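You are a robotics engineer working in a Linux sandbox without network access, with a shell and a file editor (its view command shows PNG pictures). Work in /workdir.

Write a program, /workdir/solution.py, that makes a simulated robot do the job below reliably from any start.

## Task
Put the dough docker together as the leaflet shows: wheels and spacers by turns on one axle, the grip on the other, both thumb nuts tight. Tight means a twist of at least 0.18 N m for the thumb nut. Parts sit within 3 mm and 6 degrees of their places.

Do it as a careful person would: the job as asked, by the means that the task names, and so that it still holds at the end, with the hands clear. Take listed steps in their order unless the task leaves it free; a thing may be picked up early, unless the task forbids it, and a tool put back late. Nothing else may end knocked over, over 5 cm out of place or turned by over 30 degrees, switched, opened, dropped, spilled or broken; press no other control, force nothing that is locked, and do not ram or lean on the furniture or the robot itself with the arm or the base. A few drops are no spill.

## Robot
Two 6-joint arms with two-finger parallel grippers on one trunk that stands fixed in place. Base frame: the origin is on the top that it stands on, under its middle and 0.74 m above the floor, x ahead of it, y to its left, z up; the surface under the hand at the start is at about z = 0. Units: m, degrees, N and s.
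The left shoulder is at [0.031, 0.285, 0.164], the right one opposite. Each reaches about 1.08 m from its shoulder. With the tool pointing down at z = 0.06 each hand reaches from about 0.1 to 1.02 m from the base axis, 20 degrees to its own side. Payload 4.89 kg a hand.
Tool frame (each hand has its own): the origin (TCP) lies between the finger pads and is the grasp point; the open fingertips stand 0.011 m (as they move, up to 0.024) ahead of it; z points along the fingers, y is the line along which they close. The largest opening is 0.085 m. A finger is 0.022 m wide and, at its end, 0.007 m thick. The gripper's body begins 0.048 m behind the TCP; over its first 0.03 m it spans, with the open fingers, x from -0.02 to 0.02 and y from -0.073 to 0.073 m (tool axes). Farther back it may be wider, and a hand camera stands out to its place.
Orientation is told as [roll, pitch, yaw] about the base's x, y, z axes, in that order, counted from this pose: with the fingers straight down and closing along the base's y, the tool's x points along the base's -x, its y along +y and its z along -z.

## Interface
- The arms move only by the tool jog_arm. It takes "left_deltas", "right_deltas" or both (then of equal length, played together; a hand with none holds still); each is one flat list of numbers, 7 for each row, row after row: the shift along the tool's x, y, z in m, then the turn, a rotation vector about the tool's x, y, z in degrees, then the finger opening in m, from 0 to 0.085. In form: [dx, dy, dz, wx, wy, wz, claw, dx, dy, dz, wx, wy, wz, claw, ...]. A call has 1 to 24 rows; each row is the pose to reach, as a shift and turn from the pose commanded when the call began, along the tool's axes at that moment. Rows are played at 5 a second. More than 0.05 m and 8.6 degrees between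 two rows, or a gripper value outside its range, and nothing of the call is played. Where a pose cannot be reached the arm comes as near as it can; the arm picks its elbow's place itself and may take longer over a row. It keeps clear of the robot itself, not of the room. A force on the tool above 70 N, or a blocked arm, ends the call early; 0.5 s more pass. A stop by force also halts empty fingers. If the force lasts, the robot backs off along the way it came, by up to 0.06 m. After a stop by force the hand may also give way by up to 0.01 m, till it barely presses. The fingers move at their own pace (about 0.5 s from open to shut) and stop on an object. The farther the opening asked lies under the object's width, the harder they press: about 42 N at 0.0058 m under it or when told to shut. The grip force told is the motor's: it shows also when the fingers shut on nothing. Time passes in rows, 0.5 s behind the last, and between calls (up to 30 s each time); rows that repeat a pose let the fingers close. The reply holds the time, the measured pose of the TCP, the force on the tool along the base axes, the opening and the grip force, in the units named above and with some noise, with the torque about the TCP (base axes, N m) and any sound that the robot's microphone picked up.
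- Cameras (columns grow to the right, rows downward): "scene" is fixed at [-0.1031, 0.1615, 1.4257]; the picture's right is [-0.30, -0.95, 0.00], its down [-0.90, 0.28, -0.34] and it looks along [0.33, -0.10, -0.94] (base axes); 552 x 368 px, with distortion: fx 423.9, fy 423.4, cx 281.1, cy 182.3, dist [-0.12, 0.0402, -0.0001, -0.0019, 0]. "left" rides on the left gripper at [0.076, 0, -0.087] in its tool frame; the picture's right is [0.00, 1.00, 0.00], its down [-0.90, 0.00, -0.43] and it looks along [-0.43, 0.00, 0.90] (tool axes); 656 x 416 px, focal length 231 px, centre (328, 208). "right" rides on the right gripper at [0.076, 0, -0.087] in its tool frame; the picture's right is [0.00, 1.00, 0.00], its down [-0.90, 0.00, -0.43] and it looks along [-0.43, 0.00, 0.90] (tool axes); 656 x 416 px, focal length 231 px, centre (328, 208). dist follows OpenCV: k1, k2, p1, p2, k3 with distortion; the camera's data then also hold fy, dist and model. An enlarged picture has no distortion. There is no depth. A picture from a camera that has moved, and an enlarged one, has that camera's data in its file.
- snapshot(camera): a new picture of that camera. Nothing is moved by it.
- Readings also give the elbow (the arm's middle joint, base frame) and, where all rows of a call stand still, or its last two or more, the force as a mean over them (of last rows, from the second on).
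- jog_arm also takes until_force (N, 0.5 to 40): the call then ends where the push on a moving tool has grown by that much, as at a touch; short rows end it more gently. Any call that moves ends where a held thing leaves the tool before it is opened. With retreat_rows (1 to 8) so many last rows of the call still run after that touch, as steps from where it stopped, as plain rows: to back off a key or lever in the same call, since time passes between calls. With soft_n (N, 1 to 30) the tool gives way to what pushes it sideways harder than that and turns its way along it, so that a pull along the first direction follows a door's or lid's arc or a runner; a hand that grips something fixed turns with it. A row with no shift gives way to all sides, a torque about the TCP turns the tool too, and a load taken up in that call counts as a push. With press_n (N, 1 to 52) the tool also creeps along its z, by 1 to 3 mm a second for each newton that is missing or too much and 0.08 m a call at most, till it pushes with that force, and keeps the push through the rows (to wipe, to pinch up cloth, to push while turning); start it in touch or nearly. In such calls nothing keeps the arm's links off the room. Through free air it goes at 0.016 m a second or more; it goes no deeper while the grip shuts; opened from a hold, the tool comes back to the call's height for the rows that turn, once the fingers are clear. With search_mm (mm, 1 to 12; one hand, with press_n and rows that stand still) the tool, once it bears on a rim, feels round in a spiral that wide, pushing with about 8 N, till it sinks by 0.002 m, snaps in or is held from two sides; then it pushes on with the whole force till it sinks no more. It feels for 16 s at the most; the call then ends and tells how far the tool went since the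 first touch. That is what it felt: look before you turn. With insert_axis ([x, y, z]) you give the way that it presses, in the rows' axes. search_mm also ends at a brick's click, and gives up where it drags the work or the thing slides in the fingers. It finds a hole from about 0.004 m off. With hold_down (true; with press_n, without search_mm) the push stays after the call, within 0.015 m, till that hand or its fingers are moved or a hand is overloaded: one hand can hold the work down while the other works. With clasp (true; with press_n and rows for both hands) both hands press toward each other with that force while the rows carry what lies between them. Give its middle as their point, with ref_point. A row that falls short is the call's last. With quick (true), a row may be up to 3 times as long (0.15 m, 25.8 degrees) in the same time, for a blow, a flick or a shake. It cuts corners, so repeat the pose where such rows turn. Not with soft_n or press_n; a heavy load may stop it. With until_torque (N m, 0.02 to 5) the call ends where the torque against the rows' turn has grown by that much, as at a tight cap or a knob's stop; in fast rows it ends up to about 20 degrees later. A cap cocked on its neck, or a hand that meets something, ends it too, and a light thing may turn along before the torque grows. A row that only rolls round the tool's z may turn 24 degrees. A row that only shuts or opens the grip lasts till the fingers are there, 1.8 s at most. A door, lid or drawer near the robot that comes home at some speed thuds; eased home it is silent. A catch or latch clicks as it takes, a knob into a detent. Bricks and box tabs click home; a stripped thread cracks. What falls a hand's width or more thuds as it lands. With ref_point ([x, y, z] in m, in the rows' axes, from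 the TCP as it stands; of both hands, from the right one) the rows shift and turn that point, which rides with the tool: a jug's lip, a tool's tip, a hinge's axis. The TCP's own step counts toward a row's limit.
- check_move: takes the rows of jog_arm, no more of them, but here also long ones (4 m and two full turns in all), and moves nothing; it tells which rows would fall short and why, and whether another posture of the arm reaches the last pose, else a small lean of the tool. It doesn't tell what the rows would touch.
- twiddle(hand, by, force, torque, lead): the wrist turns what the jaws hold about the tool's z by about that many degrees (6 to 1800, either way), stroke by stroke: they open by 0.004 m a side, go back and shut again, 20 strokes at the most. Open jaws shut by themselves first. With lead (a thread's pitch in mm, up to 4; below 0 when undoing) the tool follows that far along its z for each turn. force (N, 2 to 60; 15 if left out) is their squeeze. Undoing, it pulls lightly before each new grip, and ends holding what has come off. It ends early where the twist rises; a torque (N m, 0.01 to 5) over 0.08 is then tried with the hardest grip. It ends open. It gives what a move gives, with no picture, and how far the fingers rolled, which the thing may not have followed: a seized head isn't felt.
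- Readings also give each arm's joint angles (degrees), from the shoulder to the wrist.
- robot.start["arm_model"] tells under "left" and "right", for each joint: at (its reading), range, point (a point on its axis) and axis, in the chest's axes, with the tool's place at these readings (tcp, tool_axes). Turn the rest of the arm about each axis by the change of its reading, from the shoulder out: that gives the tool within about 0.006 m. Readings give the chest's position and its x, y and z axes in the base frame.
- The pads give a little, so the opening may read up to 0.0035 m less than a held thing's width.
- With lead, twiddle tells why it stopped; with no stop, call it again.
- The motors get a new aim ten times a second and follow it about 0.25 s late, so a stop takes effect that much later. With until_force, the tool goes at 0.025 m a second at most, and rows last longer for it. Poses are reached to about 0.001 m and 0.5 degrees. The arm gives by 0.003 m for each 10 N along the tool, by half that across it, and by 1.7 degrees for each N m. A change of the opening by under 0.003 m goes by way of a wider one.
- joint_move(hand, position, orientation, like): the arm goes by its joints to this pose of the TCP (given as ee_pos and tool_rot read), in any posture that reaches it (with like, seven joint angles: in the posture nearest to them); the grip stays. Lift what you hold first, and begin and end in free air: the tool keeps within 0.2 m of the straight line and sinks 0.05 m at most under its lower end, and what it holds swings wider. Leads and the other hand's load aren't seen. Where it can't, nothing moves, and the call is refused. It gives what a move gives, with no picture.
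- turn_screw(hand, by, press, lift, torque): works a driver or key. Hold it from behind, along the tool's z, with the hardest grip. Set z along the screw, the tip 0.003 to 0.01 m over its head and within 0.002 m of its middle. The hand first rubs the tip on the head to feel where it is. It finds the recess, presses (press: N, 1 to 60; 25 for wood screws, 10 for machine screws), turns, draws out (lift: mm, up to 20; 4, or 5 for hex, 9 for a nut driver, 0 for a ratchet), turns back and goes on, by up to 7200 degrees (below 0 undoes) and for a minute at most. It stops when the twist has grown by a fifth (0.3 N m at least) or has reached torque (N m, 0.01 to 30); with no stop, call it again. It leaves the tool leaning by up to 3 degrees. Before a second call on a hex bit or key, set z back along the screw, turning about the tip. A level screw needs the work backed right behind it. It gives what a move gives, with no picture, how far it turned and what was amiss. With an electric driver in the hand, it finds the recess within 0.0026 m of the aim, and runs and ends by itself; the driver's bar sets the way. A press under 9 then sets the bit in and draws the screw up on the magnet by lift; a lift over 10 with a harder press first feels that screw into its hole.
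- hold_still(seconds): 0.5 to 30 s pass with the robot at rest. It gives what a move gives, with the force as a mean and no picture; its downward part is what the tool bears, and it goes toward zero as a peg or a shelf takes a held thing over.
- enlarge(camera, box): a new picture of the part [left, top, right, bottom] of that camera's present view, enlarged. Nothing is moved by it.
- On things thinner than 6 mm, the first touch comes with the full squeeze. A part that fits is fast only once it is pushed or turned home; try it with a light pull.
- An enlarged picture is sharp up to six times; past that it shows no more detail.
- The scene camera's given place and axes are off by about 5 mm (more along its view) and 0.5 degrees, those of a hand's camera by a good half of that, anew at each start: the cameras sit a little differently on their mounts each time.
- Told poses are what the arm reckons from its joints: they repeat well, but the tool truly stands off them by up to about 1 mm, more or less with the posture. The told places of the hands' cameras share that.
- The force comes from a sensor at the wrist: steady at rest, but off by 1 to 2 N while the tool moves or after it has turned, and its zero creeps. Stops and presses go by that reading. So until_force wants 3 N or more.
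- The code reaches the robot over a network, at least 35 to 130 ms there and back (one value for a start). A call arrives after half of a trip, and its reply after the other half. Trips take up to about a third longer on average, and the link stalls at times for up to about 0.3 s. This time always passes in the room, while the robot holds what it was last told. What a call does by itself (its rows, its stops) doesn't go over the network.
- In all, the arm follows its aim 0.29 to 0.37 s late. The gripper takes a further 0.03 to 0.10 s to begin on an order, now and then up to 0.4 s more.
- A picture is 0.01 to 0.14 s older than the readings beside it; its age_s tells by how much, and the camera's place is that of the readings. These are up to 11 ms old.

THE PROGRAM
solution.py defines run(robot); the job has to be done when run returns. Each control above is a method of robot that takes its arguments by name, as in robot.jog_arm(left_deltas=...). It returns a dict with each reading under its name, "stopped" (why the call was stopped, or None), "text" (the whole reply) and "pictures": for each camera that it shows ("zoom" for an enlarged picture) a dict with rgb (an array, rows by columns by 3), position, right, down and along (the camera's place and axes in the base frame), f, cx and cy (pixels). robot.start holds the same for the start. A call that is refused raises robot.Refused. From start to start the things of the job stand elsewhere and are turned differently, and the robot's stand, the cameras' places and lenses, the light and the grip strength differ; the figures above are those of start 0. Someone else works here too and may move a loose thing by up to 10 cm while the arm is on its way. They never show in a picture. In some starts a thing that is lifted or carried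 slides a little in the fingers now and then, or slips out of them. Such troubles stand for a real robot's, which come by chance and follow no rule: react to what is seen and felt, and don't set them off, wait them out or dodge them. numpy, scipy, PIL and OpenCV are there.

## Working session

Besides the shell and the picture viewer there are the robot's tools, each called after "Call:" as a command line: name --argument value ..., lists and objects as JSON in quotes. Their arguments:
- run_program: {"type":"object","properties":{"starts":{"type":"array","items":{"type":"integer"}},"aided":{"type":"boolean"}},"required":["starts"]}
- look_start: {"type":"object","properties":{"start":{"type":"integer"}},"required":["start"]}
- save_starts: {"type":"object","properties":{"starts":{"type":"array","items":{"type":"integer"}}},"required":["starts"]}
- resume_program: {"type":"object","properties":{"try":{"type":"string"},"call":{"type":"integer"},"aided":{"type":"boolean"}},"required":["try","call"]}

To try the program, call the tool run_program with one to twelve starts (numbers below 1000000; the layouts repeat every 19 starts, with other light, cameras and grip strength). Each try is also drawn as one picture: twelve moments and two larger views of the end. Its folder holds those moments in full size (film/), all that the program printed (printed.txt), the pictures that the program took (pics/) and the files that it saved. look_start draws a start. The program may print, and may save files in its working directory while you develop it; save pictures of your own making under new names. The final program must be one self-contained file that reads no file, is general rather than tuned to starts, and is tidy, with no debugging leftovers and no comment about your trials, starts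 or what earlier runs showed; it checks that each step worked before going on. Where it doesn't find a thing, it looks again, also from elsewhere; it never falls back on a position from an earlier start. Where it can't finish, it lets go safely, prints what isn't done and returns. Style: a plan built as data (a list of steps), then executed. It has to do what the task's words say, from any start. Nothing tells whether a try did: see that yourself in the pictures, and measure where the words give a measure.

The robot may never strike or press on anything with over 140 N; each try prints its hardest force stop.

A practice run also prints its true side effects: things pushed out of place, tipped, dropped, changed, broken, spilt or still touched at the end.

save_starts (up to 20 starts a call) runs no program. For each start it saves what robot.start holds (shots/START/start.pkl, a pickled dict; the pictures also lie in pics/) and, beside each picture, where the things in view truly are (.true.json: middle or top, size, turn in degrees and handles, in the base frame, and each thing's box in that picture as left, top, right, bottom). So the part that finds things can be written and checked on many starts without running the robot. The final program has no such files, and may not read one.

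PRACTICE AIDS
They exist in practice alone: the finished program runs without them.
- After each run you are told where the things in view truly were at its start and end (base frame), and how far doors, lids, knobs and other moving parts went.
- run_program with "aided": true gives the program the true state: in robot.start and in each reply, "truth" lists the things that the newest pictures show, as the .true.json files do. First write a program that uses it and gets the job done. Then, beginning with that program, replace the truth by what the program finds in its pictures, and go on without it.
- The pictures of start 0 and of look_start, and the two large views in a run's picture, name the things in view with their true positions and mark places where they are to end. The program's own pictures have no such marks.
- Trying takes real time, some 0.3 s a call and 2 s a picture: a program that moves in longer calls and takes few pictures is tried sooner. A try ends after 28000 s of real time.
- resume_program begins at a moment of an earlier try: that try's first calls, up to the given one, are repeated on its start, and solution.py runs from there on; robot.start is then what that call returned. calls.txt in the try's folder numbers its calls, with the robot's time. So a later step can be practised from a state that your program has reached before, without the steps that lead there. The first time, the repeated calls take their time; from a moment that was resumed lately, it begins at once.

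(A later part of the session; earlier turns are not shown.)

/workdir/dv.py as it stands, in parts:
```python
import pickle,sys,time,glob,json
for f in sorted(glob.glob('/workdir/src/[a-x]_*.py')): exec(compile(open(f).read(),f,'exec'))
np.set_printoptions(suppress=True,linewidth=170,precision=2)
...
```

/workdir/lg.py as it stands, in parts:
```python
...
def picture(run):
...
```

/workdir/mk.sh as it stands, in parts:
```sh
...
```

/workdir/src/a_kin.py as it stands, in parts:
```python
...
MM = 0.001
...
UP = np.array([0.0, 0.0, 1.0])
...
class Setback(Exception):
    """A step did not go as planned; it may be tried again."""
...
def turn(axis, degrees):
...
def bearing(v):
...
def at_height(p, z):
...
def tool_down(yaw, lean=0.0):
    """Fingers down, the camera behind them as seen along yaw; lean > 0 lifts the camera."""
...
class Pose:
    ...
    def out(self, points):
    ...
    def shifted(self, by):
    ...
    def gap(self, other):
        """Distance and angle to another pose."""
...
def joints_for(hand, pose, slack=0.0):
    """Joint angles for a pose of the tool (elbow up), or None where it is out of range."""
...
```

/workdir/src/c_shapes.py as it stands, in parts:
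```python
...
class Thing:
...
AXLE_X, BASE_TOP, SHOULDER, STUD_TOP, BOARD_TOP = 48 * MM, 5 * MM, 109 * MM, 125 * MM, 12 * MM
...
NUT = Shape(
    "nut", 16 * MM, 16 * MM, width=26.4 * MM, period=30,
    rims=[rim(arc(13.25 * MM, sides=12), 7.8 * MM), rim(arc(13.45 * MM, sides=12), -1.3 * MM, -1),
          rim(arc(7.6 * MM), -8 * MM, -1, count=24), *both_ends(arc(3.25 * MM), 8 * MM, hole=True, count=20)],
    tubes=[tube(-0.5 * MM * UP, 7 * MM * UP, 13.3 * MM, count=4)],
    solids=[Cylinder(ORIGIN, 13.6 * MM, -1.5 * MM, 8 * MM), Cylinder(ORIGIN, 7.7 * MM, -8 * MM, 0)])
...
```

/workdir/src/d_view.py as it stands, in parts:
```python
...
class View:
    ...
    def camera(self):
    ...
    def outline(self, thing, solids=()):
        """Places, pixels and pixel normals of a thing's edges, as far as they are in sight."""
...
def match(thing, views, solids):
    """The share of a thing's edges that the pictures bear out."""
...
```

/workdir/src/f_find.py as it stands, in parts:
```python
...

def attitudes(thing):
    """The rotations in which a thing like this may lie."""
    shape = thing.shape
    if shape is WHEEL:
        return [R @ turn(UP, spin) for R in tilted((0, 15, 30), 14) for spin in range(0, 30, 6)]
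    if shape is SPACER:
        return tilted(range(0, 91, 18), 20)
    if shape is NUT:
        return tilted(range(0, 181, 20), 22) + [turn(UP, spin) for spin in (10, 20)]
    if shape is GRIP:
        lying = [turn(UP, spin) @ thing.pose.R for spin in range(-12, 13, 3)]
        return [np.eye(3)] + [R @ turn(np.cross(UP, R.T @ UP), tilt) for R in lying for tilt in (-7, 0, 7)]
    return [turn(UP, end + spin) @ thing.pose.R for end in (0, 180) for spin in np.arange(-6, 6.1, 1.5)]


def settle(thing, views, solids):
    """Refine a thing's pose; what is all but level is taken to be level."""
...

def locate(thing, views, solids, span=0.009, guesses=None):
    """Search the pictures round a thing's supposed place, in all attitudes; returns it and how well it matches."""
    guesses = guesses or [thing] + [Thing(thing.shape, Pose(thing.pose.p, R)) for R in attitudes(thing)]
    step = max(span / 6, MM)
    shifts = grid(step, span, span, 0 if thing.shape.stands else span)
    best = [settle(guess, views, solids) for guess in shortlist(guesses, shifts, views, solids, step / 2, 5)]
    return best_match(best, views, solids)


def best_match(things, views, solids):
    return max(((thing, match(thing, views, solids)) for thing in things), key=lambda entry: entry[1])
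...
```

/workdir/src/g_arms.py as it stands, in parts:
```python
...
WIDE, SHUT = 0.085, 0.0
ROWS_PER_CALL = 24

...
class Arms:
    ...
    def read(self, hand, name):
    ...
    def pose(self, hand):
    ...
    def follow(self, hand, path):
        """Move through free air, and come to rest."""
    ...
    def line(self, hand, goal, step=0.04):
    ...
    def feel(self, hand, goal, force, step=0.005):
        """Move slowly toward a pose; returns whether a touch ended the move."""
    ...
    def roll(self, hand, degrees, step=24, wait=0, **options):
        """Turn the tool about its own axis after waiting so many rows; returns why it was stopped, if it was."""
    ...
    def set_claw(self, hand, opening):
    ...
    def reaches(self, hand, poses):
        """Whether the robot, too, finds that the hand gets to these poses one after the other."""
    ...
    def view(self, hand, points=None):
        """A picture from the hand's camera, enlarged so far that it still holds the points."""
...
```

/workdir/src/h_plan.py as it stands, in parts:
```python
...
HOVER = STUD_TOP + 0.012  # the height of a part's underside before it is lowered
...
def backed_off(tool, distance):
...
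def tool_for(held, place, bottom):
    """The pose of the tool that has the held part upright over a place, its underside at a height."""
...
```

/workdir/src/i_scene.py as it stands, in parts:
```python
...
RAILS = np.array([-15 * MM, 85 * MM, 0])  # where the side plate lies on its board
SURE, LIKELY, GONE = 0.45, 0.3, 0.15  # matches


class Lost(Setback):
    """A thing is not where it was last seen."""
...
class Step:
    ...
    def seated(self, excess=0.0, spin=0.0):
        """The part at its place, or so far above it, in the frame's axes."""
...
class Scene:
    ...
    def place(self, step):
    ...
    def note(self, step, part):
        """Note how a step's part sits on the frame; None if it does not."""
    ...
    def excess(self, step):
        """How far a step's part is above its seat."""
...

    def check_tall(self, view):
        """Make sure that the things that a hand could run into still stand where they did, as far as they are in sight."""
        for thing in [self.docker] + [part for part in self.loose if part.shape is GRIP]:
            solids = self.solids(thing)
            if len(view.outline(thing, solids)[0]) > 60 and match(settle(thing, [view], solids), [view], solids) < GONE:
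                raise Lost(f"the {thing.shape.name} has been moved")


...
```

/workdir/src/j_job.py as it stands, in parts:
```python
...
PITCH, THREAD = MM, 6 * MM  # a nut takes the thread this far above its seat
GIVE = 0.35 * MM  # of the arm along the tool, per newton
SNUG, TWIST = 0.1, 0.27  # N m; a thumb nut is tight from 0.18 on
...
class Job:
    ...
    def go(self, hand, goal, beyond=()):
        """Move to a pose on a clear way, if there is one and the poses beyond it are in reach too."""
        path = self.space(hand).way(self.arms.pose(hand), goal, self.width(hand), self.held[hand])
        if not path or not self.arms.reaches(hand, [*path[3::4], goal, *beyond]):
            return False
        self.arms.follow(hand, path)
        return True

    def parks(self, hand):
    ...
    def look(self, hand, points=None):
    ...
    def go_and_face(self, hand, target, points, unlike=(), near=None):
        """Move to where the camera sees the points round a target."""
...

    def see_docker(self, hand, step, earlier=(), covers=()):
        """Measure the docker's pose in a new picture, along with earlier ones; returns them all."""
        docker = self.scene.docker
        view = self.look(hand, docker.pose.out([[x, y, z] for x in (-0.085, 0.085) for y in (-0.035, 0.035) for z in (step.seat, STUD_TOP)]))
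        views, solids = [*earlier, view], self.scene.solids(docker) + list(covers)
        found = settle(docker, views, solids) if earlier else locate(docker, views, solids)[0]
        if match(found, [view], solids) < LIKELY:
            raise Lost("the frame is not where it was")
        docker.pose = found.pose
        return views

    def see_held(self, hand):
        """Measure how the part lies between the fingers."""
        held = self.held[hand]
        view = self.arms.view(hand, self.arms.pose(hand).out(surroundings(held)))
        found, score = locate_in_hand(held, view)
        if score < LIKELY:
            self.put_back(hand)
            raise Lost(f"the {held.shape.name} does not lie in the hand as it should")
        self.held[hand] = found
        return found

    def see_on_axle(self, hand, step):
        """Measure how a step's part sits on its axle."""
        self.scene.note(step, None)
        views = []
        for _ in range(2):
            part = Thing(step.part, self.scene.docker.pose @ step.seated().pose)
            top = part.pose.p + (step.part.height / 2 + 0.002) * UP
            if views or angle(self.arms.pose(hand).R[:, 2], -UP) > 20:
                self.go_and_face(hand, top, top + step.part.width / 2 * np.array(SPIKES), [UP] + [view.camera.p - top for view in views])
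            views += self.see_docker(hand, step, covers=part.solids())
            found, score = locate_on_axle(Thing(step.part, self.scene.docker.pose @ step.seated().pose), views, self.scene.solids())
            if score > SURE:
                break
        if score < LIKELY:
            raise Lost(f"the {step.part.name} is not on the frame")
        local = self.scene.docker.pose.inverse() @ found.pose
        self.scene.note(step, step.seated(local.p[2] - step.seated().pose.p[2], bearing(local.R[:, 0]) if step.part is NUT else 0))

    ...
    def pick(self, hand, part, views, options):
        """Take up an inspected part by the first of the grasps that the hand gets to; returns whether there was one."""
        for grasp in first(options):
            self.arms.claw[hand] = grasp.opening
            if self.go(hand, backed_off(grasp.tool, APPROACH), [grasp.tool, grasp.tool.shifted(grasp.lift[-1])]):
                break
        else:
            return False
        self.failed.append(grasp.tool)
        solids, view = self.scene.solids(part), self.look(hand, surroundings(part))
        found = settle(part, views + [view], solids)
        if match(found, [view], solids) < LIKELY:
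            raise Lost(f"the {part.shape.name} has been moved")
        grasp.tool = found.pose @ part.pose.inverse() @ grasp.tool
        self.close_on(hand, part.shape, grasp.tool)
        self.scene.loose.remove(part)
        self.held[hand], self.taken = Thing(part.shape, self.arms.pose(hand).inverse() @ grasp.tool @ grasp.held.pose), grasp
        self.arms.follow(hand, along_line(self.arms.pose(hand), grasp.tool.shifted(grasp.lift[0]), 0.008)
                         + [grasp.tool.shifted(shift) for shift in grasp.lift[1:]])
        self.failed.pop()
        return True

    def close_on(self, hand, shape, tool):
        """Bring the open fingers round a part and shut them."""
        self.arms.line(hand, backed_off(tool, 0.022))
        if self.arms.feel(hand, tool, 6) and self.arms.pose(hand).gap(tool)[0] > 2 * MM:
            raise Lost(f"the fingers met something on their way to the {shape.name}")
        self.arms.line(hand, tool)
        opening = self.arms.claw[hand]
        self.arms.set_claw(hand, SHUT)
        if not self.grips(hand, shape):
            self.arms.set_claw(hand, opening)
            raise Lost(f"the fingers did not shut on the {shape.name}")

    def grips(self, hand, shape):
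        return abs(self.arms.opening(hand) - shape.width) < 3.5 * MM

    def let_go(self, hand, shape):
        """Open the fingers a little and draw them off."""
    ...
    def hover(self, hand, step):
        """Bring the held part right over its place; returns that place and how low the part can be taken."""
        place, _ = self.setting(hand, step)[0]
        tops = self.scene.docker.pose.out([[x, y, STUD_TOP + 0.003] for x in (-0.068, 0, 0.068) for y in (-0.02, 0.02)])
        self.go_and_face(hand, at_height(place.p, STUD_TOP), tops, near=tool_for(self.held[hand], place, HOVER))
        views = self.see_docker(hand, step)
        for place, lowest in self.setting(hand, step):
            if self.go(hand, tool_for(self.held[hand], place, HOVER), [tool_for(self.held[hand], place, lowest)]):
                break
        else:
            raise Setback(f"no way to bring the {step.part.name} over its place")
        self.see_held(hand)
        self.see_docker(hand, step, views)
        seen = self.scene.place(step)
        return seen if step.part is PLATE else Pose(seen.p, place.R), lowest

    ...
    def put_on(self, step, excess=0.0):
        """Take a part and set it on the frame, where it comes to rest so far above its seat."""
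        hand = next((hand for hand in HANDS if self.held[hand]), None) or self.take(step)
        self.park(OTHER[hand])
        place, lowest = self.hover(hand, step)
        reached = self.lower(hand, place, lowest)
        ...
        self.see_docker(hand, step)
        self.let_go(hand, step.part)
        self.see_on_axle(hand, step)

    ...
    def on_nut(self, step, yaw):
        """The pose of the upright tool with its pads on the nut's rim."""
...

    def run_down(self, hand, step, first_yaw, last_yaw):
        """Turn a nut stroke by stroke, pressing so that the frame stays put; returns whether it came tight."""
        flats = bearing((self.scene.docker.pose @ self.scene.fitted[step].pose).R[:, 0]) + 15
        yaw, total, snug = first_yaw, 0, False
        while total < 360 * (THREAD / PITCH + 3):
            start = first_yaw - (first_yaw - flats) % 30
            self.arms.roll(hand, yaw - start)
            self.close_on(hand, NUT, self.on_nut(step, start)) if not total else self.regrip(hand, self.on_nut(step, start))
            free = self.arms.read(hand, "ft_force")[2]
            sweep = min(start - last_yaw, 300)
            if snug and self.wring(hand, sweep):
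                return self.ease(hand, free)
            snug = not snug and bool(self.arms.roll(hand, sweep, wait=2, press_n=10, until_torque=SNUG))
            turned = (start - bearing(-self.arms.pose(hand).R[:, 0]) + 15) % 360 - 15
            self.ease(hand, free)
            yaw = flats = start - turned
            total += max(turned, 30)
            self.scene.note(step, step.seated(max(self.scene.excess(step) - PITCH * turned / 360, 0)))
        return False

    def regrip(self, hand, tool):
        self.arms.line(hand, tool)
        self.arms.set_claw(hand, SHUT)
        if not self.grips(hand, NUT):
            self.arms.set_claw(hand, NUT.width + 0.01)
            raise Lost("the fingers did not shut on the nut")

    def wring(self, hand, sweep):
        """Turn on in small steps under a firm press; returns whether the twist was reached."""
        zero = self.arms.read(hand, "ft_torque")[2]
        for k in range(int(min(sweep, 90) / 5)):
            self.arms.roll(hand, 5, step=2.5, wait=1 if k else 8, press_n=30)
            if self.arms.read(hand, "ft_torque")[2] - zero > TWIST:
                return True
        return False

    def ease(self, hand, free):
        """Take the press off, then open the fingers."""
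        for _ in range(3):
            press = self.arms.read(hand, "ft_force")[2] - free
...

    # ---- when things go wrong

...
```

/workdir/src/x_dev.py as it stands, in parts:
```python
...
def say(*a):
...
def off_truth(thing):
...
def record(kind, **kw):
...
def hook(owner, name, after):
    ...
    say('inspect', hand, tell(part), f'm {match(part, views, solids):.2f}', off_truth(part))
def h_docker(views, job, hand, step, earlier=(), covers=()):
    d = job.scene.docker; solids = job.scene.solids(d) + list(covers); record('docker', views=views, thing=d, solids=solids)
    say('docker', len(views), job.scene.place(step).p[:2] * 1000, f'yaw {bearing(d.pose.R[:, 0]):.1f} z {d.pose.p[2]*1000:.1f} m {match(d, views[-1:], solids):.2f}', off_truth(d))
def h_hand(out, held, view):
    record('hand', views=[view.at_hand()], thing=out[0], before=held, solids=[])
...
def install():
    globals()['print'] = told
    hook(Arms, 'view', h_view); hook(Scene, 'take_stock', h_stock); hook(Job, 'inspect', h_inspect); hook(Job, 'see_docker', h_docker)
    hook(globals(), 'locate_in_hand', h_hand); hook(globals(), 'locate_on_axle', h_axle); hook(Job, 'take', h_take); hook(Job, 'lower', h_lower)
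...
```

```bash
cd /workdir; python3 - <<'P'
def sub(f,a,b):
    s=open(f).read(); assert s.count(a)==1,(f,a,s.count(a)); open(f,'w').write(s.replace(a,b))
# attitudes: flips only on request
sub('src/f_find.py','''    return [turn(UP, end + spin) @ thing.pose.R for end in (0, 180) for spin in np.arange(-6, 6.1, 1.5)]
''','''    return [turn(UP, end + spin) @ thing.pose.R for end in ends for spin in np.arange(-6, 6.1, 1.5)]
''')
sub('src/f_find.py','''def attitudes(thing):
    """The rotations in which a thing like this may lie."""''','''def attitudes(thing, ends):
    """The rotations in which a thing like this may lie; a long, flat one may be turned by any of the ends."""''')
sub('src/f_find.py','''def locate(thing, views, solids, span=0.009, guesses=None):''','''def locate(thing, views, solids, span=0.009, ends=(0, 180)):''')
sub('src/f_find.py','''    guesses = guesses or [thing] + [Thing(thing.shape, Pose(thing.pose.p, R)) for R in attitudes(thing)]''','''    guesses = [thing] + [Thing(thing.shape, Pose(thing.pose.p, R)) for R in attitudes(thing, ends)]''')
sub('src/f_find.py','''    return best_match(best, views, solids)


def best_match''','''    return best_match([settle(thing, views, solids)] + best, views, solids)


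def best_match''')
sub('src/i_scene.py','''SURE, LIKELY, GONE = 0.45, 0.3, 0.15  # matches
''','''SURE, LIKELY, GONE = 0.45, 0.3, 0.15  # matches
ENOUGH = 70  # a picture with fewer samples of a large thing's edges tells nothing sure
''')
sub('src/i_scene.py','''    def check_tall(self, view):''','''    def track(self, views, covers=(), ends=(0,)):
        """Measure the docker's pose anew; returns whether the newest picture shows enough of it for that."""
        solids = self.solids(self.docker) + list(covers)
        if len(views[-1].outline(self.docker, solids)[0]) < ENOUGH:
            return False
        found, _ = locate(self.docker, views, solids, 0.006, ends)
        if match(found, views[-1:], solids) < LIKELY:
            raise Lost("the frame is not where it was")
        self.docker.pose = found.pose
        return True

    def check_tall(self, view):''')
sub('src/i_scene.py','[0]) > 60 and','[0]) >= ENOUGH and')
s=open('src/j_job.py').read()
a=s.index('    def see_docker'); b=s.index('    def see_held')
s=s[:a]+'''    def look_at_docker(self, hand, step):
        corners = itertools.product((-0.085, 0.085), (-0.035, 0.035), (step.seat, STUD_TOP))
        return self.look(hand, self.scene.docker.pose.out(list(corners)))

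    def see_docker(self, hand, step, near):
        """Measure the docker's pose from a place near a pose of the tool; returns the picture."""
        target = at_height(self.scene.place(step).p, STUD_TOP)
        tops = self.scene.docker.pose.out([[x, y, STUD_TOP + 0.003] for x in (-0.068, 0, 0.068) for y in (-0.02, 0.02)])
        views = []
        for _ in range(3):
            self.go_and_face(hand, target, tops, [view.camera.p - target for view in views], near)
            views.append(self.look_at_docker(hand, step))
            if self.scene.track(views, ends=(0,) if self.scene.fitted else (0, 180)):
                return views[-1]
        raise Setback("the frame is not in sight")

'''+s[b:]
s=s.replace('''            views += self.see_docker(hand, step, covers=part.solids())
''','''            views.append(self.look_at_docker(hand, step))
            self.scene.track(views, part.solids())
''')
s=s.replace('''        tops = self.scene.docker.pose.out([[x, y, STUD_TOP + 0.003] for x in (-0.068, 0, 0.068) for y in (-0.02, 0.02)])
        self.go_and_face(hand, at_height(place.p, STUD_TOP), tops, near=tool_for(self.held[hand], place, HOVER))
        views = self.see_docker(hand, step)
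''','''        view = self.see_docker(hand, step, tool_for(self.held[hand], place, HOVER))
''')
s=s.replace('''        self.see_docker(hand, step, views)
''','''        self.scene.track([view, self.look_at_docker(hand, step)])
''')
s=s.replace('''        self.see_docker(hand, step)
        self.let_go(hand, step.part)''','''        self.let_go(hand, step.part)''')
a=s.index('    def close_on'); b=s.index('    def grips')
s=s[:a]+'''    def reach_for(self, hand, shape, tool):
        """Bring the open fingers round a part."""
        self.arms.line(hand, backed_off(tool, 0.022))
        if self.arms.feel(hand, tool, 6) and self.arms.pose(hand).gap(tool)[0] > 2 * MM:
            raise Lost(f"the fingers met something on their way to the {shape.name}")

    def shut_on(self, hand, shape, tool):
        self.arms.line(hand, tool)
        opening = self.arms.claw[hand]
        self.arms.set_claw(hand, SHUT)
        if not self.grips(hand, shape):
            self.arms.set_claw(hand, opening)
            raise Lost(f"the fingers did not shut on the {shape.name}")

'''+s[b:]
s=s.replace('''        self.close_on(hand, part.shape, grasp.tool)
''','''        self.reach_for(hand, part.shape, grasp.tool)
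        self.shut_on(hand, part.shape, grasp.tool)
''')
a=s.index('    def run_down'); b=s.index('    # ---- when things go wrong')
s=s[:a]+'''    def run_down(self, hand, step, first_yaw, last_yaw):
        """Turn a nut stroke by stroke, pressing so that the frame stays put; returns whether it came tight."""
        flats = bearing((self.scene.docker.pose @ self.scene.fitted[step].pose).R[:, 0]) + 15
        self.reach_for(hand, NUT, self.on_nut(step, first_yaw))
        yaw, total, snug, tight = first_yaw, 0, False, False
        while not tight and total < 360 * (THREAD / PITCH + 3):
            start = first_yaw - (first_yaw - flats) % 30
            self.arms.roll(hand, yaw - start)
            self.shut_on(hand, NUT, self.on_nut(step, start))
            unloaded, sweep = self.arms.read(hand, "ft_force")[2], min(start - last_yaw, 300)
            if snug:
                tight, snug = self.wring(hand, sweep), False
            else:
                snug = bool(self.arms.roll(hand, sweep, wait=2, press_n=10, until_torque=SNUG))
            turned = (start - bearing(-self.arms.pose(hand).R[:, 0]) + 15) % 360 - 15
            self.ease(hand, unloaded)
            yaw = flats = start - turned
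            total += max(turned, 30)
            self.scene.note(step, step.seated(max(self.scene.excess(step) - PITCH * turned / 360, 0)))
        return tight

    def wring(self, hand, sweep):
        """Turn on in small steps under a firm press; returns whether the twist was reached."""
        zero = self.arms.read(hand, "ft_torque")[2]
        for k in range(int(min(sweep, 90) / 5)):
            self.arms.roll(hand, 5, step=2.5, wait=1 if k else 8, press_n=30)
            if self.arms.read(hand, "ft_torque")[2] - zero > TWIST:
                return True
        return False

    def ease(self, hand, unloaded):
        """Take the press off, then open the fingers."""
        for _ in range(3):
            press = self.arms.read(hand, "ft_force")[2] - unloaded
            if press > 4:
                self.arms.line(hand, self.arms.pose(hand).shifted(press * GIVE * UP))
        self.arms.set_claw(hand, NUT.width + 0.01)

'''+s[b:]
open('src/j_job.py','w').write(s)
s=open('src/x_dev.py').read()
a=s.index('def h_docker'); b=s.index('def h_hand')
s=s[:a]+'''def h_docker(ok, scene, views, covers=(), ends=()):
    d = scene.docker; solids = scene.solids(d) + list(covers); record('docker', views=views, thing=d, solids=solids)
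    say('docker', len(views), d.pose.p * 1000, f'yaw {bearing(d.pose.R[:, 0]):.1f} n {len(views[-1].outline(d, solids)[0])} m {match(d, views[-1:], solids):.2f}', off_truth(d))
'''+s[b:]
s=s.replace("hook(Job, 'see_docker', h_docker)","hook(Scene, 'track', h_docker)")
open('src/x_dev.py','w').write(s)
P
./mk.sh dev runs/014_start58 9
```

```text
1997 solution.pyresume at call 419
```

Call:
resume_program --try "014_start58" --call 419 --aided true

```text
start 58: the program ran to its end; ended at 628 s after 37 calls; force stops 0; side effects: none; picture: runs/015_start58/film.png
truly, at the start (base frame, m): docker frame middle [0.215, 0.055, 0.063], turned 164.0 degrees; spiked wheel middle [0.235, 0.356, 0.016], turned 176.0 degrees; spacer middle [0.163, -0.107, 0.01], turned -64.0 degrees; spiked wheel middle [0.125, 0.208, 0.008], turned 49.0 degrees; spacer middle [0.221, -0.166, 0.019], turned -88.0 degrees; spiked wheel middle [0.352, 0.252, 0.02], turned 114.0 degrees; spacer middle [0.113, -0.171, 0.007], turned 168.0 degrees; spiked wheel middle [0.313, 0.158, 0.02], turned -123.0 degrees; wooden grip middle [0.404, -0.25, 0.064], turned 17.0 degrees; side plate middle [0.391, -0.147, 0.027], turned -88.0 degrees; thumb nut middle [0.333, -0.073, 0.02], turned 83.0 degrees; thumb nut middle [0.282, -0.173, 0.02], turned 8.0 degrees; drying board middle [0.306, -0.165, 0.019], turned -88.0 degrees; dough docker leaflet middle [0.554, 0.039, 0.133], turned -88.0 degrees; rack foot middle [0.595, 0.45, 0.013], turned -90.0 degrees; drying board middle [0.291, 0.237, 0.006], turned -99.0 degrees
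truly, at the end (base frame, m): docker frame middle [0.218, 0.056, 0.063], turned 164.0 degrees; spiked wheel middle [0.264, 0.043, 0.1], turned 134.0 degrees; spiked wheel middle [0.264, 0.042, 0.042], turned 149.0 degrees; spiked wheel middle [0.263, 0.042, 0.071], turned 74.0 degrees; spiked wheel middle [0.264, 0.042, 0.013], turned -75.0 degrees; wooden grip middle [0.171, 0.069, 0.057], turned 24.0 degrees; side plate middle [0.217, 0.056, 0.112], turned 164.0 degrees; thumb nut middle [0.333, -0.073, 0.02], turned 83.0 degrees; thumb nut middle [0.264, 0.042, 0.128], turned -16.0 degrees; rack foot middle [0.595, 0.45, 0.013], turned -90.0 degrees; drying board middle [0.291, 0.237, 0.006], turned -99.0 degrees; drying board middle [0.306, -0.165, 0.019], turned -88.0 degrees
449 screw on: nut, wheel axle, 114 mm up: no way to the nut
450 screw on: nut, wheel axle, 114 mm up: no way to the nut
451 screw on: nut, wheel axle, 114 mm up: no way to the nut
452 screw on: nut, wheel axle, 114 mm up: no way to the nut
453 screw on: nut, wheel axle, 114 mm up: no way to the nut
454 screw on: nut, wheel axle, 114 mm up: no way to the nut
456 NOT done, screw on: nut, wheel axle, 114 mm up
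456 NOT done, screw on: nut, grip axle, 114 mm up
456 end after 9 steps; sim 628 cpu 9 real 43
```

```bash
cd /workdir; head -14 runs/015_start58/log.txt | cut -c1-700
```

```text
[420 592s] >>> done, slide on: wheel, wheel axle, 5 mm up
[420 592s] >>> done, slide on: spacer, wheel axle, 21 mm up
[420 592s] >>> done, slide on: wheel, wheel axle, 34 mm up
[420 592s] >>> done, slide on: spacer, wheel axle, 50 mm up
[420 592s] >>> done, slide on: wheel, wheel axle, 63 mm up
[420 592s] >>> done, slide on: spacer, wheel axle, 79 mm up
[420 592s] >>> done, slide on: wheel, wheel axle, 92 mm up
[420 592s] >>> done, slide on: grip, grip axle, 5 mm up
[420 592s] >>> done, slide on: side plate, axles, 109 mm up
[427 597s] inspect right nut [ 283.  -173.    19.1] tilt 0 yaw 8.2 m 0.98 err [ 1.   0.  -0.9] ttilt 0
[435 607s] took right lean 0 from vertical 0 opening 26.0 grip 34.0
[438 611s] docker 1 [218.6  56.    0.9] yaw 163.3 n 178 m 0.86 err [0.6 1.  0.4] ttilt 0
[441 613s] in hand shift [-0.  -0.1 -0.1] turn [-0.5  0.9  0.1] m 0.96
[442 613s] docker 2 [218.1  55.3   1. ] yaw 163.3 n 168 m 0.75 err [0.1 0.3 0.5] ttilt 0
```

```bash
cd /workdir; sed -n 15,21p runs/015_start58/log.txt | cut -c1-900
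```

```text
[445 618s] lowered to 119.6 (lowest 114.0) off [0.3 0.5] F [0.  0.8 0.8] touch
[448 621s] docker 1 [217.1  55.8   1. ] yaw 163.6 n 168 m 0.84 err [-0.9 -0.2  0.5] ttilt 0
[448 621s] on axle [ 0.1 -0.5  4.9] tilt 1.5 m 0.94
[449 621s] CHECK right hand would fall short: row 6, 7, 8 (row 6: joint 6 at its end (1 is at the shoulder); short by 0.001 m and 75.0 degrees; another posture of the arm reaches the last pose)
[449 621s] >>> screw on: nut, wheel axle, 114 mm up: no way to the nut
[450 621s] CHECK right hand would fall short: row 6, 7, 8 (row 6: joint 6 at its end (1 is at the shoulder); short by 0.001 m and 75.0 degrees; another posture of the arm reaches the last pose)
[450 621s] >>> screw on: nut, wheel axle, 114 mm up: no way to the nut
```

```bash
cd /workdir; cat > ed.py <<'P'
def sub(f,a,b):
    f='/workdir/src/'+f+'.py'; s=open(f).read(); assert s.count(a)==1,(f,a,s.count(a)); open(f,'w').write(s.replace(a,b))
def between(f,a,b,new):
    f='/workdir/src/'+f+'.py'; s=open(f).read(); assert s.count(a)==1,(a,s.count(a)); i=s.index(a); j=s.index(b,i+len(a)) if b else len(s); open(f,'w').write(s[:i]+new+s[j:])
P
python3 - <<'P'
from ed import *
sub('g_arms','ROWS_PER_CALL = 24','ROWS_PER_CALL = 22  # they turn the tool by less than half a turn')
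sub('j_job','''        if not path or not self.arms.reaches(hand, [*path[3::4], goal, *beyond]):
            return False
        self.arms.follow(hand, path)
        return True
''','''        while path:
            leg, path = path[:ROWS_PER_CALL - 1], path[ROWS_PER_CALL - 1:]
            if not self.arms.reaches(hand, [*leg[3::4], leg[-1], *(() if path else beyond)]):
                return False
            self.arms.follow(hand, leg)
        return path is not None
''')
P
./mk.sh dev runs/014_start58 9
```

```text
1999 solution.pyresume at call 419
```

Call:
resume_program --try "014_start58" --call 419 --aided true

```text
start 58: the program ran to its end; ended at 951 s after 258 calls; force stops 0; side effects: none; picture: runs/016_start58/film.png
truly, at the start (base frame, m): docker frame middle [0.215, 0.055, 0.063], turned 164.0 degrees; spiked wheel middle [0.235, 0.356, 0.016], turned 176.0 degrees; spacer middle [0.163, -0.107, 0.01], turned -64.0 degrees; spiked wheel middle [0.125, 0.208, 0.008], turned 49.0 degrees; spacer middle [0.221, -0.166, 0.019], turned -88.0 degrees; spiked wheel middle [0.352, 0.252, 0.02], turned 114.0 degrees; spacer middle [0.113, -0.171, 0.007], turned 168.0 degrees; spiked wheel middle [0.313, 0.158, 0.02], turned -123.0 degrees; wooden grip middle [0.404, -0.25, 0.064], turned 17.0 degrees; side plate middle [0.391, -0.147, 0.027], turned -88.0 degrees; thumb nut middle [0.333, -0.073, 0.02], turned 83.0 degrees; thumb nut middle [0.282, -0.173, 0.02], turned 8.0 degrees; drying board middle [0.306, -0.165, 0.019], turned -88.0 degrees; dough docker leaflet middle [0.554, 0.039, 0.133], turned -88.0 degrees; rack foot middle [0.595, 0.45, 0.013], turned -90.0 degrees; drying board middle [0.291, 0.237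, 0.006], turned -99.0 degrees
truly, at the end (base frame, m): docker frame middle [0.241, 0.09, 0.063], turned 127.0 degrees; spiked wheel middle [0.27, 0.052, 0.1], turned 98.0 degrees; spiked wheel middle [0.27, 0.052, 0.042], turned 112.0 degrees; spiked wheel middle [0.27, 0.052, 0.071], turned 38.0 degrees; spiked wheel middle [0.27, 0.052, 0.013], turned -111.0 degrees; wooden grip middle [0.213, 0.129, 0.057], turned -12.0 degrees; side plate middle [0.241, 0.091, 0.112], turned 127.0 degrees; thumb nut middle [0.333, -0.072, 0.02], turned 83.0 degrees; thumb nut middle [0.27, 0.052, 0.122], turned -14.0 degrees; rack foot middle [0.595, 0.45, 0.013], turned -90.0 degrees; drying board middle [0.291, 0.238, 0.006], turned -99.0 degrees; drying board middle [0.306, -0.165, 0.019], turned -88.0 degrees
445 screw on: nut, wheel axle, 114 mm up: the nut caught at 123 mm
514 screw on: nut, wheel axle, 114 mm up: deltas must be a list of 7 to 168 entries
526 screw on: nut, wheel axle, 114 mm up: deltas must be a list of 7 to 168 entries
549 screw on: nut, wheel axle, 114 mm up: the frame is not where it was
656 screw on: nut, wheel axle, 114 mm up: the nut caught at 130 mm
667 screw on: nut, wheel axle, 114 mm up: the nut caught at 130 mm
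677 NOT done, screw on: nut, wheel axle, 114 mm up
677 NOT done, screw on: nut, grip axle, 114 mm up
677 end after 9 steps; sim 951 cpu 76 real 519
```

```bash
cd /workdir; tail -n +14 runs/016_start58/log.txt | cut -c1-260 | head -70
```

```text
[442 613s] docker 2 [218.   56.1   0.8] yaw 163.3 n 171 m 0.78 err [0.  1.1 0.3] ttilt 0
[445 617s] lowered to 123.2 (lowest 114.0) off [ 0.3 -0.3] F [ 0.6  0.  -0.8] touch
[445 617s] >>> screw on: nut, wheel axle, 114 mm up: the nut caught at 123 mm
[449 622s] docker 1 [219.1  56.7   0.7] yaw 163.6 n 175 m 0.84 err [1.1 0.7 0.2] ttilt 0
[452 625s] in hand shift [-0.   0.1 -0.1] turn [-0.2  1.1 -0.2] m 0.97
[453 625s] docker 2 [218.8  56.3   1.1] yaw 163.6 n 169 m 0.74 err [0.8 0.3 0.6] ttilt 0
[456 630s] lowered to 119.5 (lowest 114.0) off [ 0.7 -0.1] F [ 0.2 -0.2  1.6] touch
[459 632s] docker 1 [221.1  58.3   1.2] yaw 165.7 n 168 m 0.84 err [0.1 0.3 0.7] ttilt 0
[459 632s] on axle [-0.  -0.5  4.2] tilt 1.3 m 0.92
[464 641s] docker 1 [221.8  58.1   1.8] yaw 165.8 n 149 m 0.89 err [0.8 0.1 1.3] ttilt 0
[464 641s] on axle [-0.2 -0.7  4.8] tilt 1.6 m 0.96
[470 653s] roll 300 press 10 [269.4  48.  149.6] yaw -89.8 F [-3.1 -5.8  9.7] T [ 82. -68. -48.] open 26.0  [('do', [0.224, 0.062, 0.063], 161.0), ('th', [0.269, 0.047, 0.127], 45.0)]
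[476 664s] roll 300 press 10 [268.4  46.8 148.4] yaw -90.0 F [ -4.7 -10.7   8.8] T [ 58. -59. -49.] open 26.0  [('do', [0.223, 0.064, 0.063], 160.0), ('th', [0.268, 0.049, 0.126], 105.0)]
[482 676s] roll 300 press 10 [268.8  48.1 148.1] yaw -89.9 F [-6.4 -6.1  7.8] T [ 72. -54. -48.] open 26.0  [('do', [0.223, 0.064, 0.063], 160.0), ('th', [0.268, 0.048, 0.125], 165.0)]
[488 688s] roll 300 press 10 [269.2  47.6 146.2] yaw -90.0 F [-3.4 -8.4  8.4] T [ 65. -52. -47.] open 26.0  [('do', [0.224, 0.064, 0.063], 160.0), ('th', [0.269, 0.048, 0.125], -135.0)]
[494 700s] roll 300 press 10 [269.1  47.3 145.9] yaw -90.1 F [ -3.7 -10.7   8.2] T [ 59. -55. -49.] open 26.0  [('do', [0.223, 0.065, 0.063], 160.0), ('th', [0.269, 0.048, 0.124], -75.0)]
[500 712s] roll 300 press 10 [269.1  47.1 144.8] yaw -90.3 F [ -2.9 -10.4   8.5] T [ 68. -56. -50.] open 26.0  [('do', [0.224, 0.065, 0.063], 159.0), ('th', [0.269, 0.048, 0.123], -15.0)]
[506 724s] roll 300 press 10 [269.1  47.5 144.3] yaw -90.1 F [ -4.7 -11.    9. ] T [ 62. -48. -47.] open 26.0  [('do', [0.224, 0.066, 0.063], 159.0), ('th', [0.269, 0.049, 0.122], 46.0)]
[512 734s] roll 300 press 10 [268.9  48.6 145.9] yaw -166.1 F [ 0.8  0.3 -0.1] T [ 4.  6. -9.] open 26.0 STOP [('do', [0.224, 0.065, 0.063], 161.0), ('th', [0.269, 0.049, 0.122], 30.0)]
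[514 735s] >>> screw on: nut, wheel axle, 114 mm up: deltas must be a list of 7 to 168 entries
[518 738s] docker 1 [224.7  64.6   0.8] yaw 160.7 n 146 m 0.86 err [ 0.7 -0.4  0.3] ttilt 0
[518 738s] on axle [-0.6  0.1 -0.4] tilt 1.4 m 0.94
[524 746s] roll 300 press 10 [271.2  49.7 144. ] yaw -172.3 F [-0.3  0.5  0. ] T [-5. -7. -4.] open 26.0 STOP [('do', [0.225, 0.069, 0.063], 156.0), ('th', [0.269, 0.049, 0.122], 23.0)]
[526 747s] >>> screw on: nut, wheel axle, 114 mm up: deltas must be a list of 7 to 168 entries
[530 751s] docker 1 [226.5  70.    0.8] yaw 157.2 n 148 m 0.57 err [1.5 1.  0.3] ttilt 0
[530 751s] on axle [-0.1 -1.   0.4] tilt 2.1 m 0.91
[536 759s] roll 300 press 10 [270.9  51.9 144.7] yaw 159.5 F [-0.3  0.2  0.6] T [-9. -9. -4.] open 26.0 STOP [('do', [0.237, 0.087, 0.063], 134.0), ('th', [0.27, 0.052, 0.122], -5.0)]
[541 767s] roll 5 press 30 [271.   52.1 140.7] yaw -174.9 F [-1.9 -0.9 25.9] T [-13.   0.  22.] open 26.5  [('do', [0.237, 0.087, 0.063], 133.0), ('th', [0.27, 0.052, 0.122], -7.0)]
[542 768s] roll 5 press 30 [271.2  52.7 138.4] yaw 179.8 F [-2.  -0.1 26.2] T [-16.  -1.  23.] open 26.5  [('do', [0.238, 0.089, 0.063], 132.0), ('th', [0.27, 0.053, 0.122], -9.0)]
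[543 769s] roll 5 press 30 [271.9  52.7 137.6] yaw 175.3 F [-0.3 -0.5 29.1] T [-30.   3.  51.] open 26.5  [('do', [0.241, 0.091, 0.063], 128.0), ('th', [0.271, 0.053, 0.122], -13.0)]
[549 775s] >>> screw on: nut, wheel axle, 114 mm up: the frame is not where it was
[591 816s] stock False do(242,90,1) nu(334,-73,20) nu(-34,-502,2)
[631 875s] stock False do(241,90,1) nu(333,-73,21)
[638 906s] inspect right nut [333.5 -72.8  19.7] tilt 0 yaw -7.5 m 0.97 err [ 0.5  0.2 -0.3] ttilt 0
[646 916s] took right lean 0 from vertical 0 opening 26.0 grip 34.7
[649 919s] docker 1 [241.7  90.8   1. ] yaw 127.0 n 178 m 0.86 err [0.7 0.8 0.5] ttilt 0
[652 921s] in hand shift [-0.1 -0.5 -0.1] turn [-0.5  1.1  0.1] m 0.97
[653 921s] docker 2 [241.4  90.7   0.5] yaw 127.0 n 121 m 0.72 err [0.4 0.7 0. ] ttilt 0
[656 925s] lowered to 129.9 (lowest 114.0) off [ 0.9 -0.1] F [0.4 0.  0.9] touch
[656 925s] >>> screw on: nut, wheel axle, 114 mm up: the nut caught at 130 mm
[660 929s] docker 1 [241.9  90.6   0.9] yaw 127.1 n 178 m 0.90 err [0.9 0.6 0.4] ttilt 0
[663 931s] in hand shift [ 0.  -0.  -0.1] turn [0.  0.2 0.1] m 0.98
[664 931s] docker 2 [241.9  90.6   0.7] yaw 127.1 n 127 m 0.66 err [0.9 0.6 0.2] ttilt 0
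[667 936s] lowered to 130.0 (lowest 114.0) off [0.4 0.1] F [0.4 0.2 0.7] touch
[667 936s] >>> screw on: nut, wheel axle, 114 mm up: the nut caught at 130 mm
[677 951s] >>> NOT done, screw on: nut, wheel axle, 114 mm up
[677 951s] >>> NOT done, screw on: nut, grip axle, 114 mm up
[677 951s] >>> end after 9 steps; sim 951 cpu 76 real 519
```

```bash
cd /workdir; ls runs/016_start58/film; sed -n '465,478p' runs/016_start58/calls.txt; cat > t10.py <<'P'
from dv import *
for yaw in (210,150,90,0,-60,-90):
    print(yaw, joints_for('right',Pose(np.array([.269,.047,.146]),tool_down(yaw))))
P
python3 t10.py; grep -n -i -E "press|torque" runs/008*/printed.txt | head -20 | cut -c1-220
```

```text
00_590s.png
01_622s.png
02_658s.png
03_693s.png
04_730s.png
05_769s.png
06_769s.png
07_812s.png
08_856s.png
09_902s.png
10_951s.png
11_951s.png
465 643.3 s jog_arm
466 645.2 s jog_arm
467 646.0 s jog_arm
468 647.1 s jog_arm
469 648.2 s jog_arm
470 652.7 s jog_arm
471 653.8 s jog_arm
472 654.8 s jog_arm
473 658.1 s jog_arm
474 659.1 s jog_arm
475 660.2 s jog_arm
476 664.3 s jog_arm
477 665.3 s jog_arm
478 666.4 s jog_arm
210 [  50.71    7.45  112.79  120.24   90.   -159.29]
150 [ 50.71   7.45 112.79 120.24  90.   -99.29]
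90 [ 50.71   7.45 112.79 120.24  90.   -39.29]
0 [ 50.71   7.45 112.79 120.24  90.    50.71]
-60 [ 50.71   7.45 112.79 120.24  90.   110.71]
-90 [ 50.71   7.45 112.79 120.24  90.   140.71]
11:roll 300 {'press_n': 10, 'until_torque': 0.08} t 300.1 xy [-0.1 -0.3] bottom 119.0 [-0.2, -0.2, -130.1] [-1.5, -1.1, 9.1] [-0.22, 0.28, -0.04] 0.0259 
14:roll 300 {'press_n': 10, 'until_torque': 0.08} t 309.4 xy [ 0.5 -0.1] bottom 113.3 [-0.1, -0.1, -130.4] [-1.8, -1.1, 8.8] [-0.23, 0.23, -0.03] 0.0259 
17:roll 300 {'press_n': 10, 'until_torque': 0.08} t 316.8 xy [0.1 0.2] bottom 109.9 [0.0, 0.0, 82.4] [1.3, 2.2, 0.2] [-0.05, -0.01, 0.02] 0.0259 stopped in row 8 (right hand): the torque grew by the amount asked; the com
20:roll 6 {'press_n': 35} t 323.0 xy [0.6 0.3] bottom 109.7 [-0.2, 0.1, 168.0] [-2.9, -4.6, 36.8] [-0.21, 0.12, 0.39] 0.0263 
21:roll 6 {'press_n': 35} t 324.7 xy [1.2 1. ] bottom 109.6 [-0.2, 0.1, 161.7] [-2.2, -1.4, 35.8] [-0.01, 0.02, 0.34] 0.0263 
22:roll 6 {'press_n': 35} t 326.5 xy [1.9 1.7] bottom 109.7 [-0.2, 0.2, 155.9] [0.3, -1.8, 35.2] [0.03, -0.08, 0.39] 0.0263 
23:roll 6 {'press_n': 35} t 328.2 xy [2.3 1.8] bottom 109.7 [-0.3, 0.2, 149.7] [0.9, -1.2, 34.8] [-0.07, 0.0, 0.41] 0.0263 
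```

View /workdir/runs/016_start58/film.png

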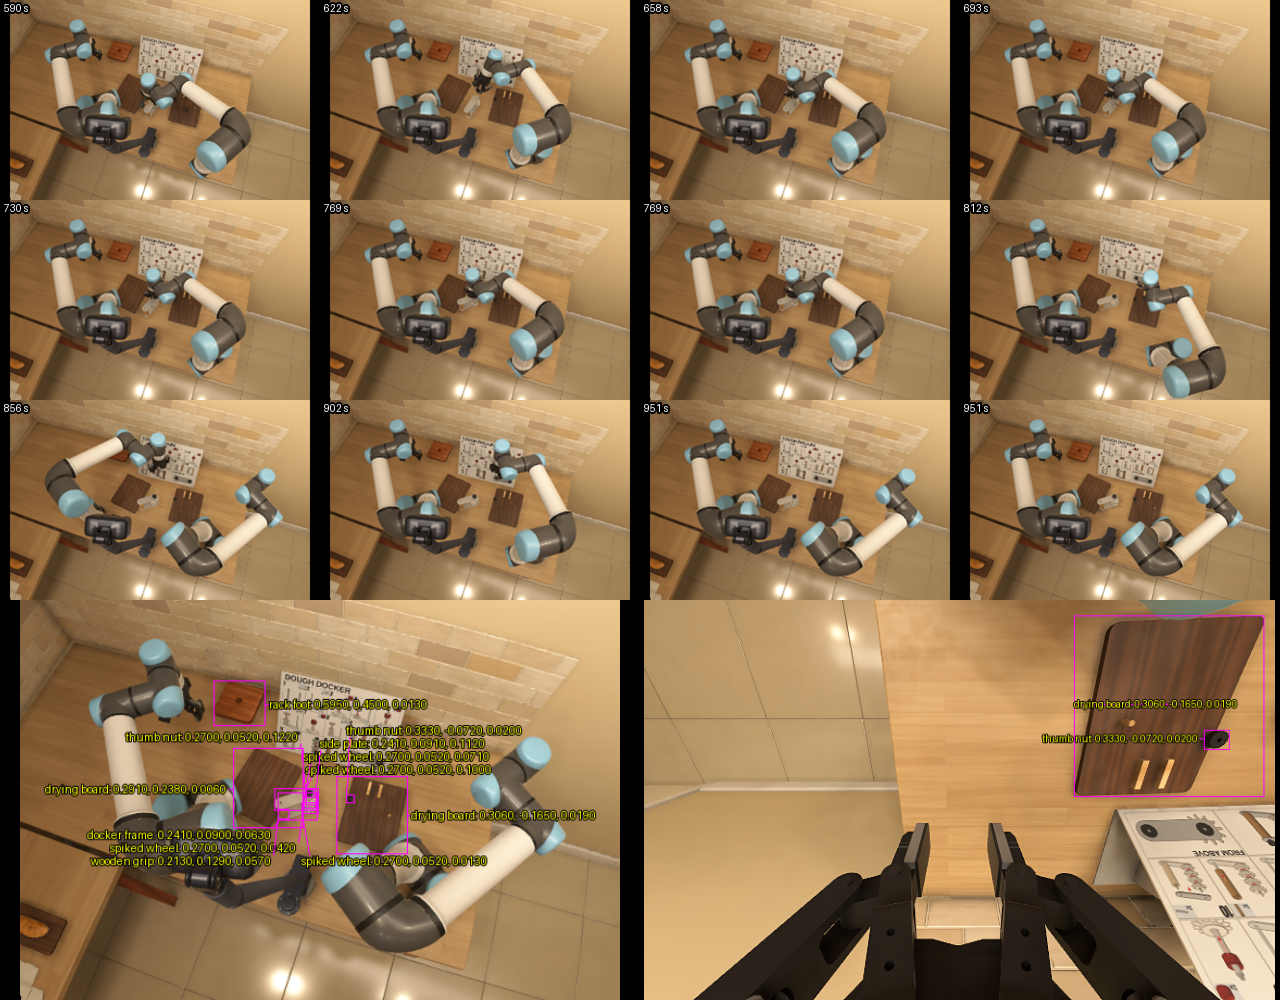

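```bash
cd /workdir; grep -l twiddle exp*.py runs/*/solution.py; grep -h -i "twiddle" runs/00*/printed.txt runs/010*/printed.txt 2>/dev/null | cut -c1-500 | head; ls runs | head -20; grep -h -n twiddle exp*.py | cut -c1-220
```

```text
runs/007_start12/solution.py
twiddle t 320.0 [0.2581, -0.0794, 0.1491] [-0.1, -0.4, 0.5] F [-0.2, -0.2, -0.3] T [0.03, -0.02, 0.01] open 0.0407 0.0 {'fingers rolled': 360.0, 'strokes': 4}
twiddle t 385.4 [0.2575, -0.0795, 0.1463] [-0.5, -0.2, -108.8] F [0.5, 0.4, -1.7] T [-0.01, 0.1, -0.01] open 0.0407 0.0 {'fingers rolled': 1010.0, 'strokes': 7}
twiddle t 448.3 [0.2572, -0.0787, 0.1433] [-0.2, 0.0, -108.3] F [0.3, 0.1, -1.9] T [0.04, 0.08, -0.01] open 0.0407 0.1 {'fingers rolled': 900.0, 'strokes': 6}
twiddle t 510.7 [0.2577, -0.0792, 0.1428] [-0.5, -0.3, -107.5] F [0.2, 0.5, -2.1] T [-0.02, 0.07, -0.01] open 0.0407 0.1 {'fingers rolled': 900.0, 'strokes': 6}
twiddle t 573.8 [0.258, -0.0783, 0.1423] [-0.2, 0.3, -106.8] F [0.4, 0.9, -2.0] T [-0.09, 0.1, 0.0] open 0.0407 0.1 {'fingers rolled': 900.0, 'strokes': 6}
002_start1
003_start0
004_start0
005_start7
006_start12
007_start12
008_start12
009_start12
010_start19
010_start20
010_start24
010_start26
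011_start38
012_start39
012_start40
012_start43
012_start45
012_start46
012_start49
012_start54
```

```bash
cd /workdir; grep -n -B12 -A12 "twiddle" runs/007_start12/solution.py | cut -c1-220 | tail -40; grep -A4 -i "twiddle" runs/007_start12/printed.txt | cut -c1-420 | tail -32
```

```text
221-        print('   bottom at', round(b.pose(h).p[2]-drop,4), 'want', zend)
222-        b.grip(h, op); b.say(h, 'released')
223-        b.line(h, Pose(at_height(A, .22), R))
224-
225-    h = 'right'; T0 = robot.snapshot(camera='scene')['truth']
226-    t = truth('thumb nut', T0)[1]; b.claw['left'] = .085
227-    d = pick(h, t, 0, .026, t['foot_top_z'][0]+.004, .045); A, B, fy = axles()
228-    R = tool_down(0); A = A + V(0,-.0007,0)
229-    b.go(h, Pose(at_height(A, b.pose(h).p[2]), R))
230-    settle(h, Pose(at_height(A, .129+d), R)); b.say(h, 'over')
231-    b.line(h, Pose(at_height(A, .113+d), R), step=.002, until_force=3); b.say(h, 'down'); print('bottom', b.pose(h).p[2]-d)
232-    for k in range(5):
233:        b.last = robot.twiddle(hand=h, by=360 if k == 0 else 1200, lead=1.0, torque=0.25); b.say(h, 'twiddle'); print('bottom', b.pose(h).p[2]-d)
234-        if k == 0: print(b.last['text'])
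235-        print([ (x['centre'], x['yaw'], x['tilt']) for x in robot.snapshot(camera='scene')['truth'] if x['name'] in ('thumb nut', 'docker frame')])
236-        b.shoot(h, 'nut', b.pose(h).out([0,0,.015]), 3)
237-    b.save()
twiddle t 320.0 [0.2581, -0.0794, 0.1491] [-0.1, -0.4, 0.5] F [-0.2, -0.2, -0.3] T [0.03, -0.02, 0.01] open 0.0407 0.0 {'fingers rolled': 360.0, 'strokes': 4}
bottom 0.12156621682526828
clock: 320.0
left_ee_pos: [0.4201, 0.4197, 0.3291]
left_tool_rot: [0.0, -0.1, 0.2]
--
twiddle t 385.4 [0.2575, -0.0795, 0.1463] [-0.5, -0.2, -108.8] F [0.5, 0.4, -1.7] T [-0.01, 0.1, -0.01] open 0.0407 0.0 {'fingers rolled': 1010.0, 'strokes': 7}
bottom 0.11876621682526828
[([0.279, -0.037, 0.063], 65.0, 0), ([0.401, -0.109, 0.008], -123.0, 0), ([0.259, -0.08, 0.125], -77.0, 0)]
twiddle t 448.3 [0.2572, -0.0787, 0.1433] [-0.2, 0.0, -108.3] F [0.3, 0.1, -1.9] T [0.04, 0.08, -0.01] open 0.0407 0.1 {'fingers rolled': 900.0, 'strokes': 6}
bottom 0.11576621682526828
[([0.298, -0.052, 0.063], 32.0, 0), ([0.401, -0.109, 0.008], -123.0, 0), ([0.257, -0.077, 0.122], 101.0, 0)]
twiddle t 510.7 [0.2577, -0.0792, 0.1428] [-0.5, -0.3, -107.5] F [0.2, 0.5, -2.1] T [-0.02, 0.07, -0.01] open 0.0407 0.1 {'fingers rolled': 900.0, 'strokes': 6}
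bottom 0.11526621682526828
[([0.233, -0.119, 0.063], -121.0, 0), ([0.401, -0.109, 0.008], -123.0, 0), ([0.258, -0.078, 0.122], -77.0, 0)]
twiddle t 573.8 [0.258, -0.0783, 0.1423] [-0.2, 0.3, -106.8] F [0.4, 0.9, -2.0] T [-0.09, 0.1, 0.0] open 0.0407 0.1 {'fingers rolled': 900.0, 'strokes': 6}
bottom 0.11476621682526827
[([0.281, -0.034, 0.063], 61.0, 0), ([0.401, -0.109, 0.008], -123.0, 0), ([0.258, -0.076, 0.122], 105.0, 0)]
```

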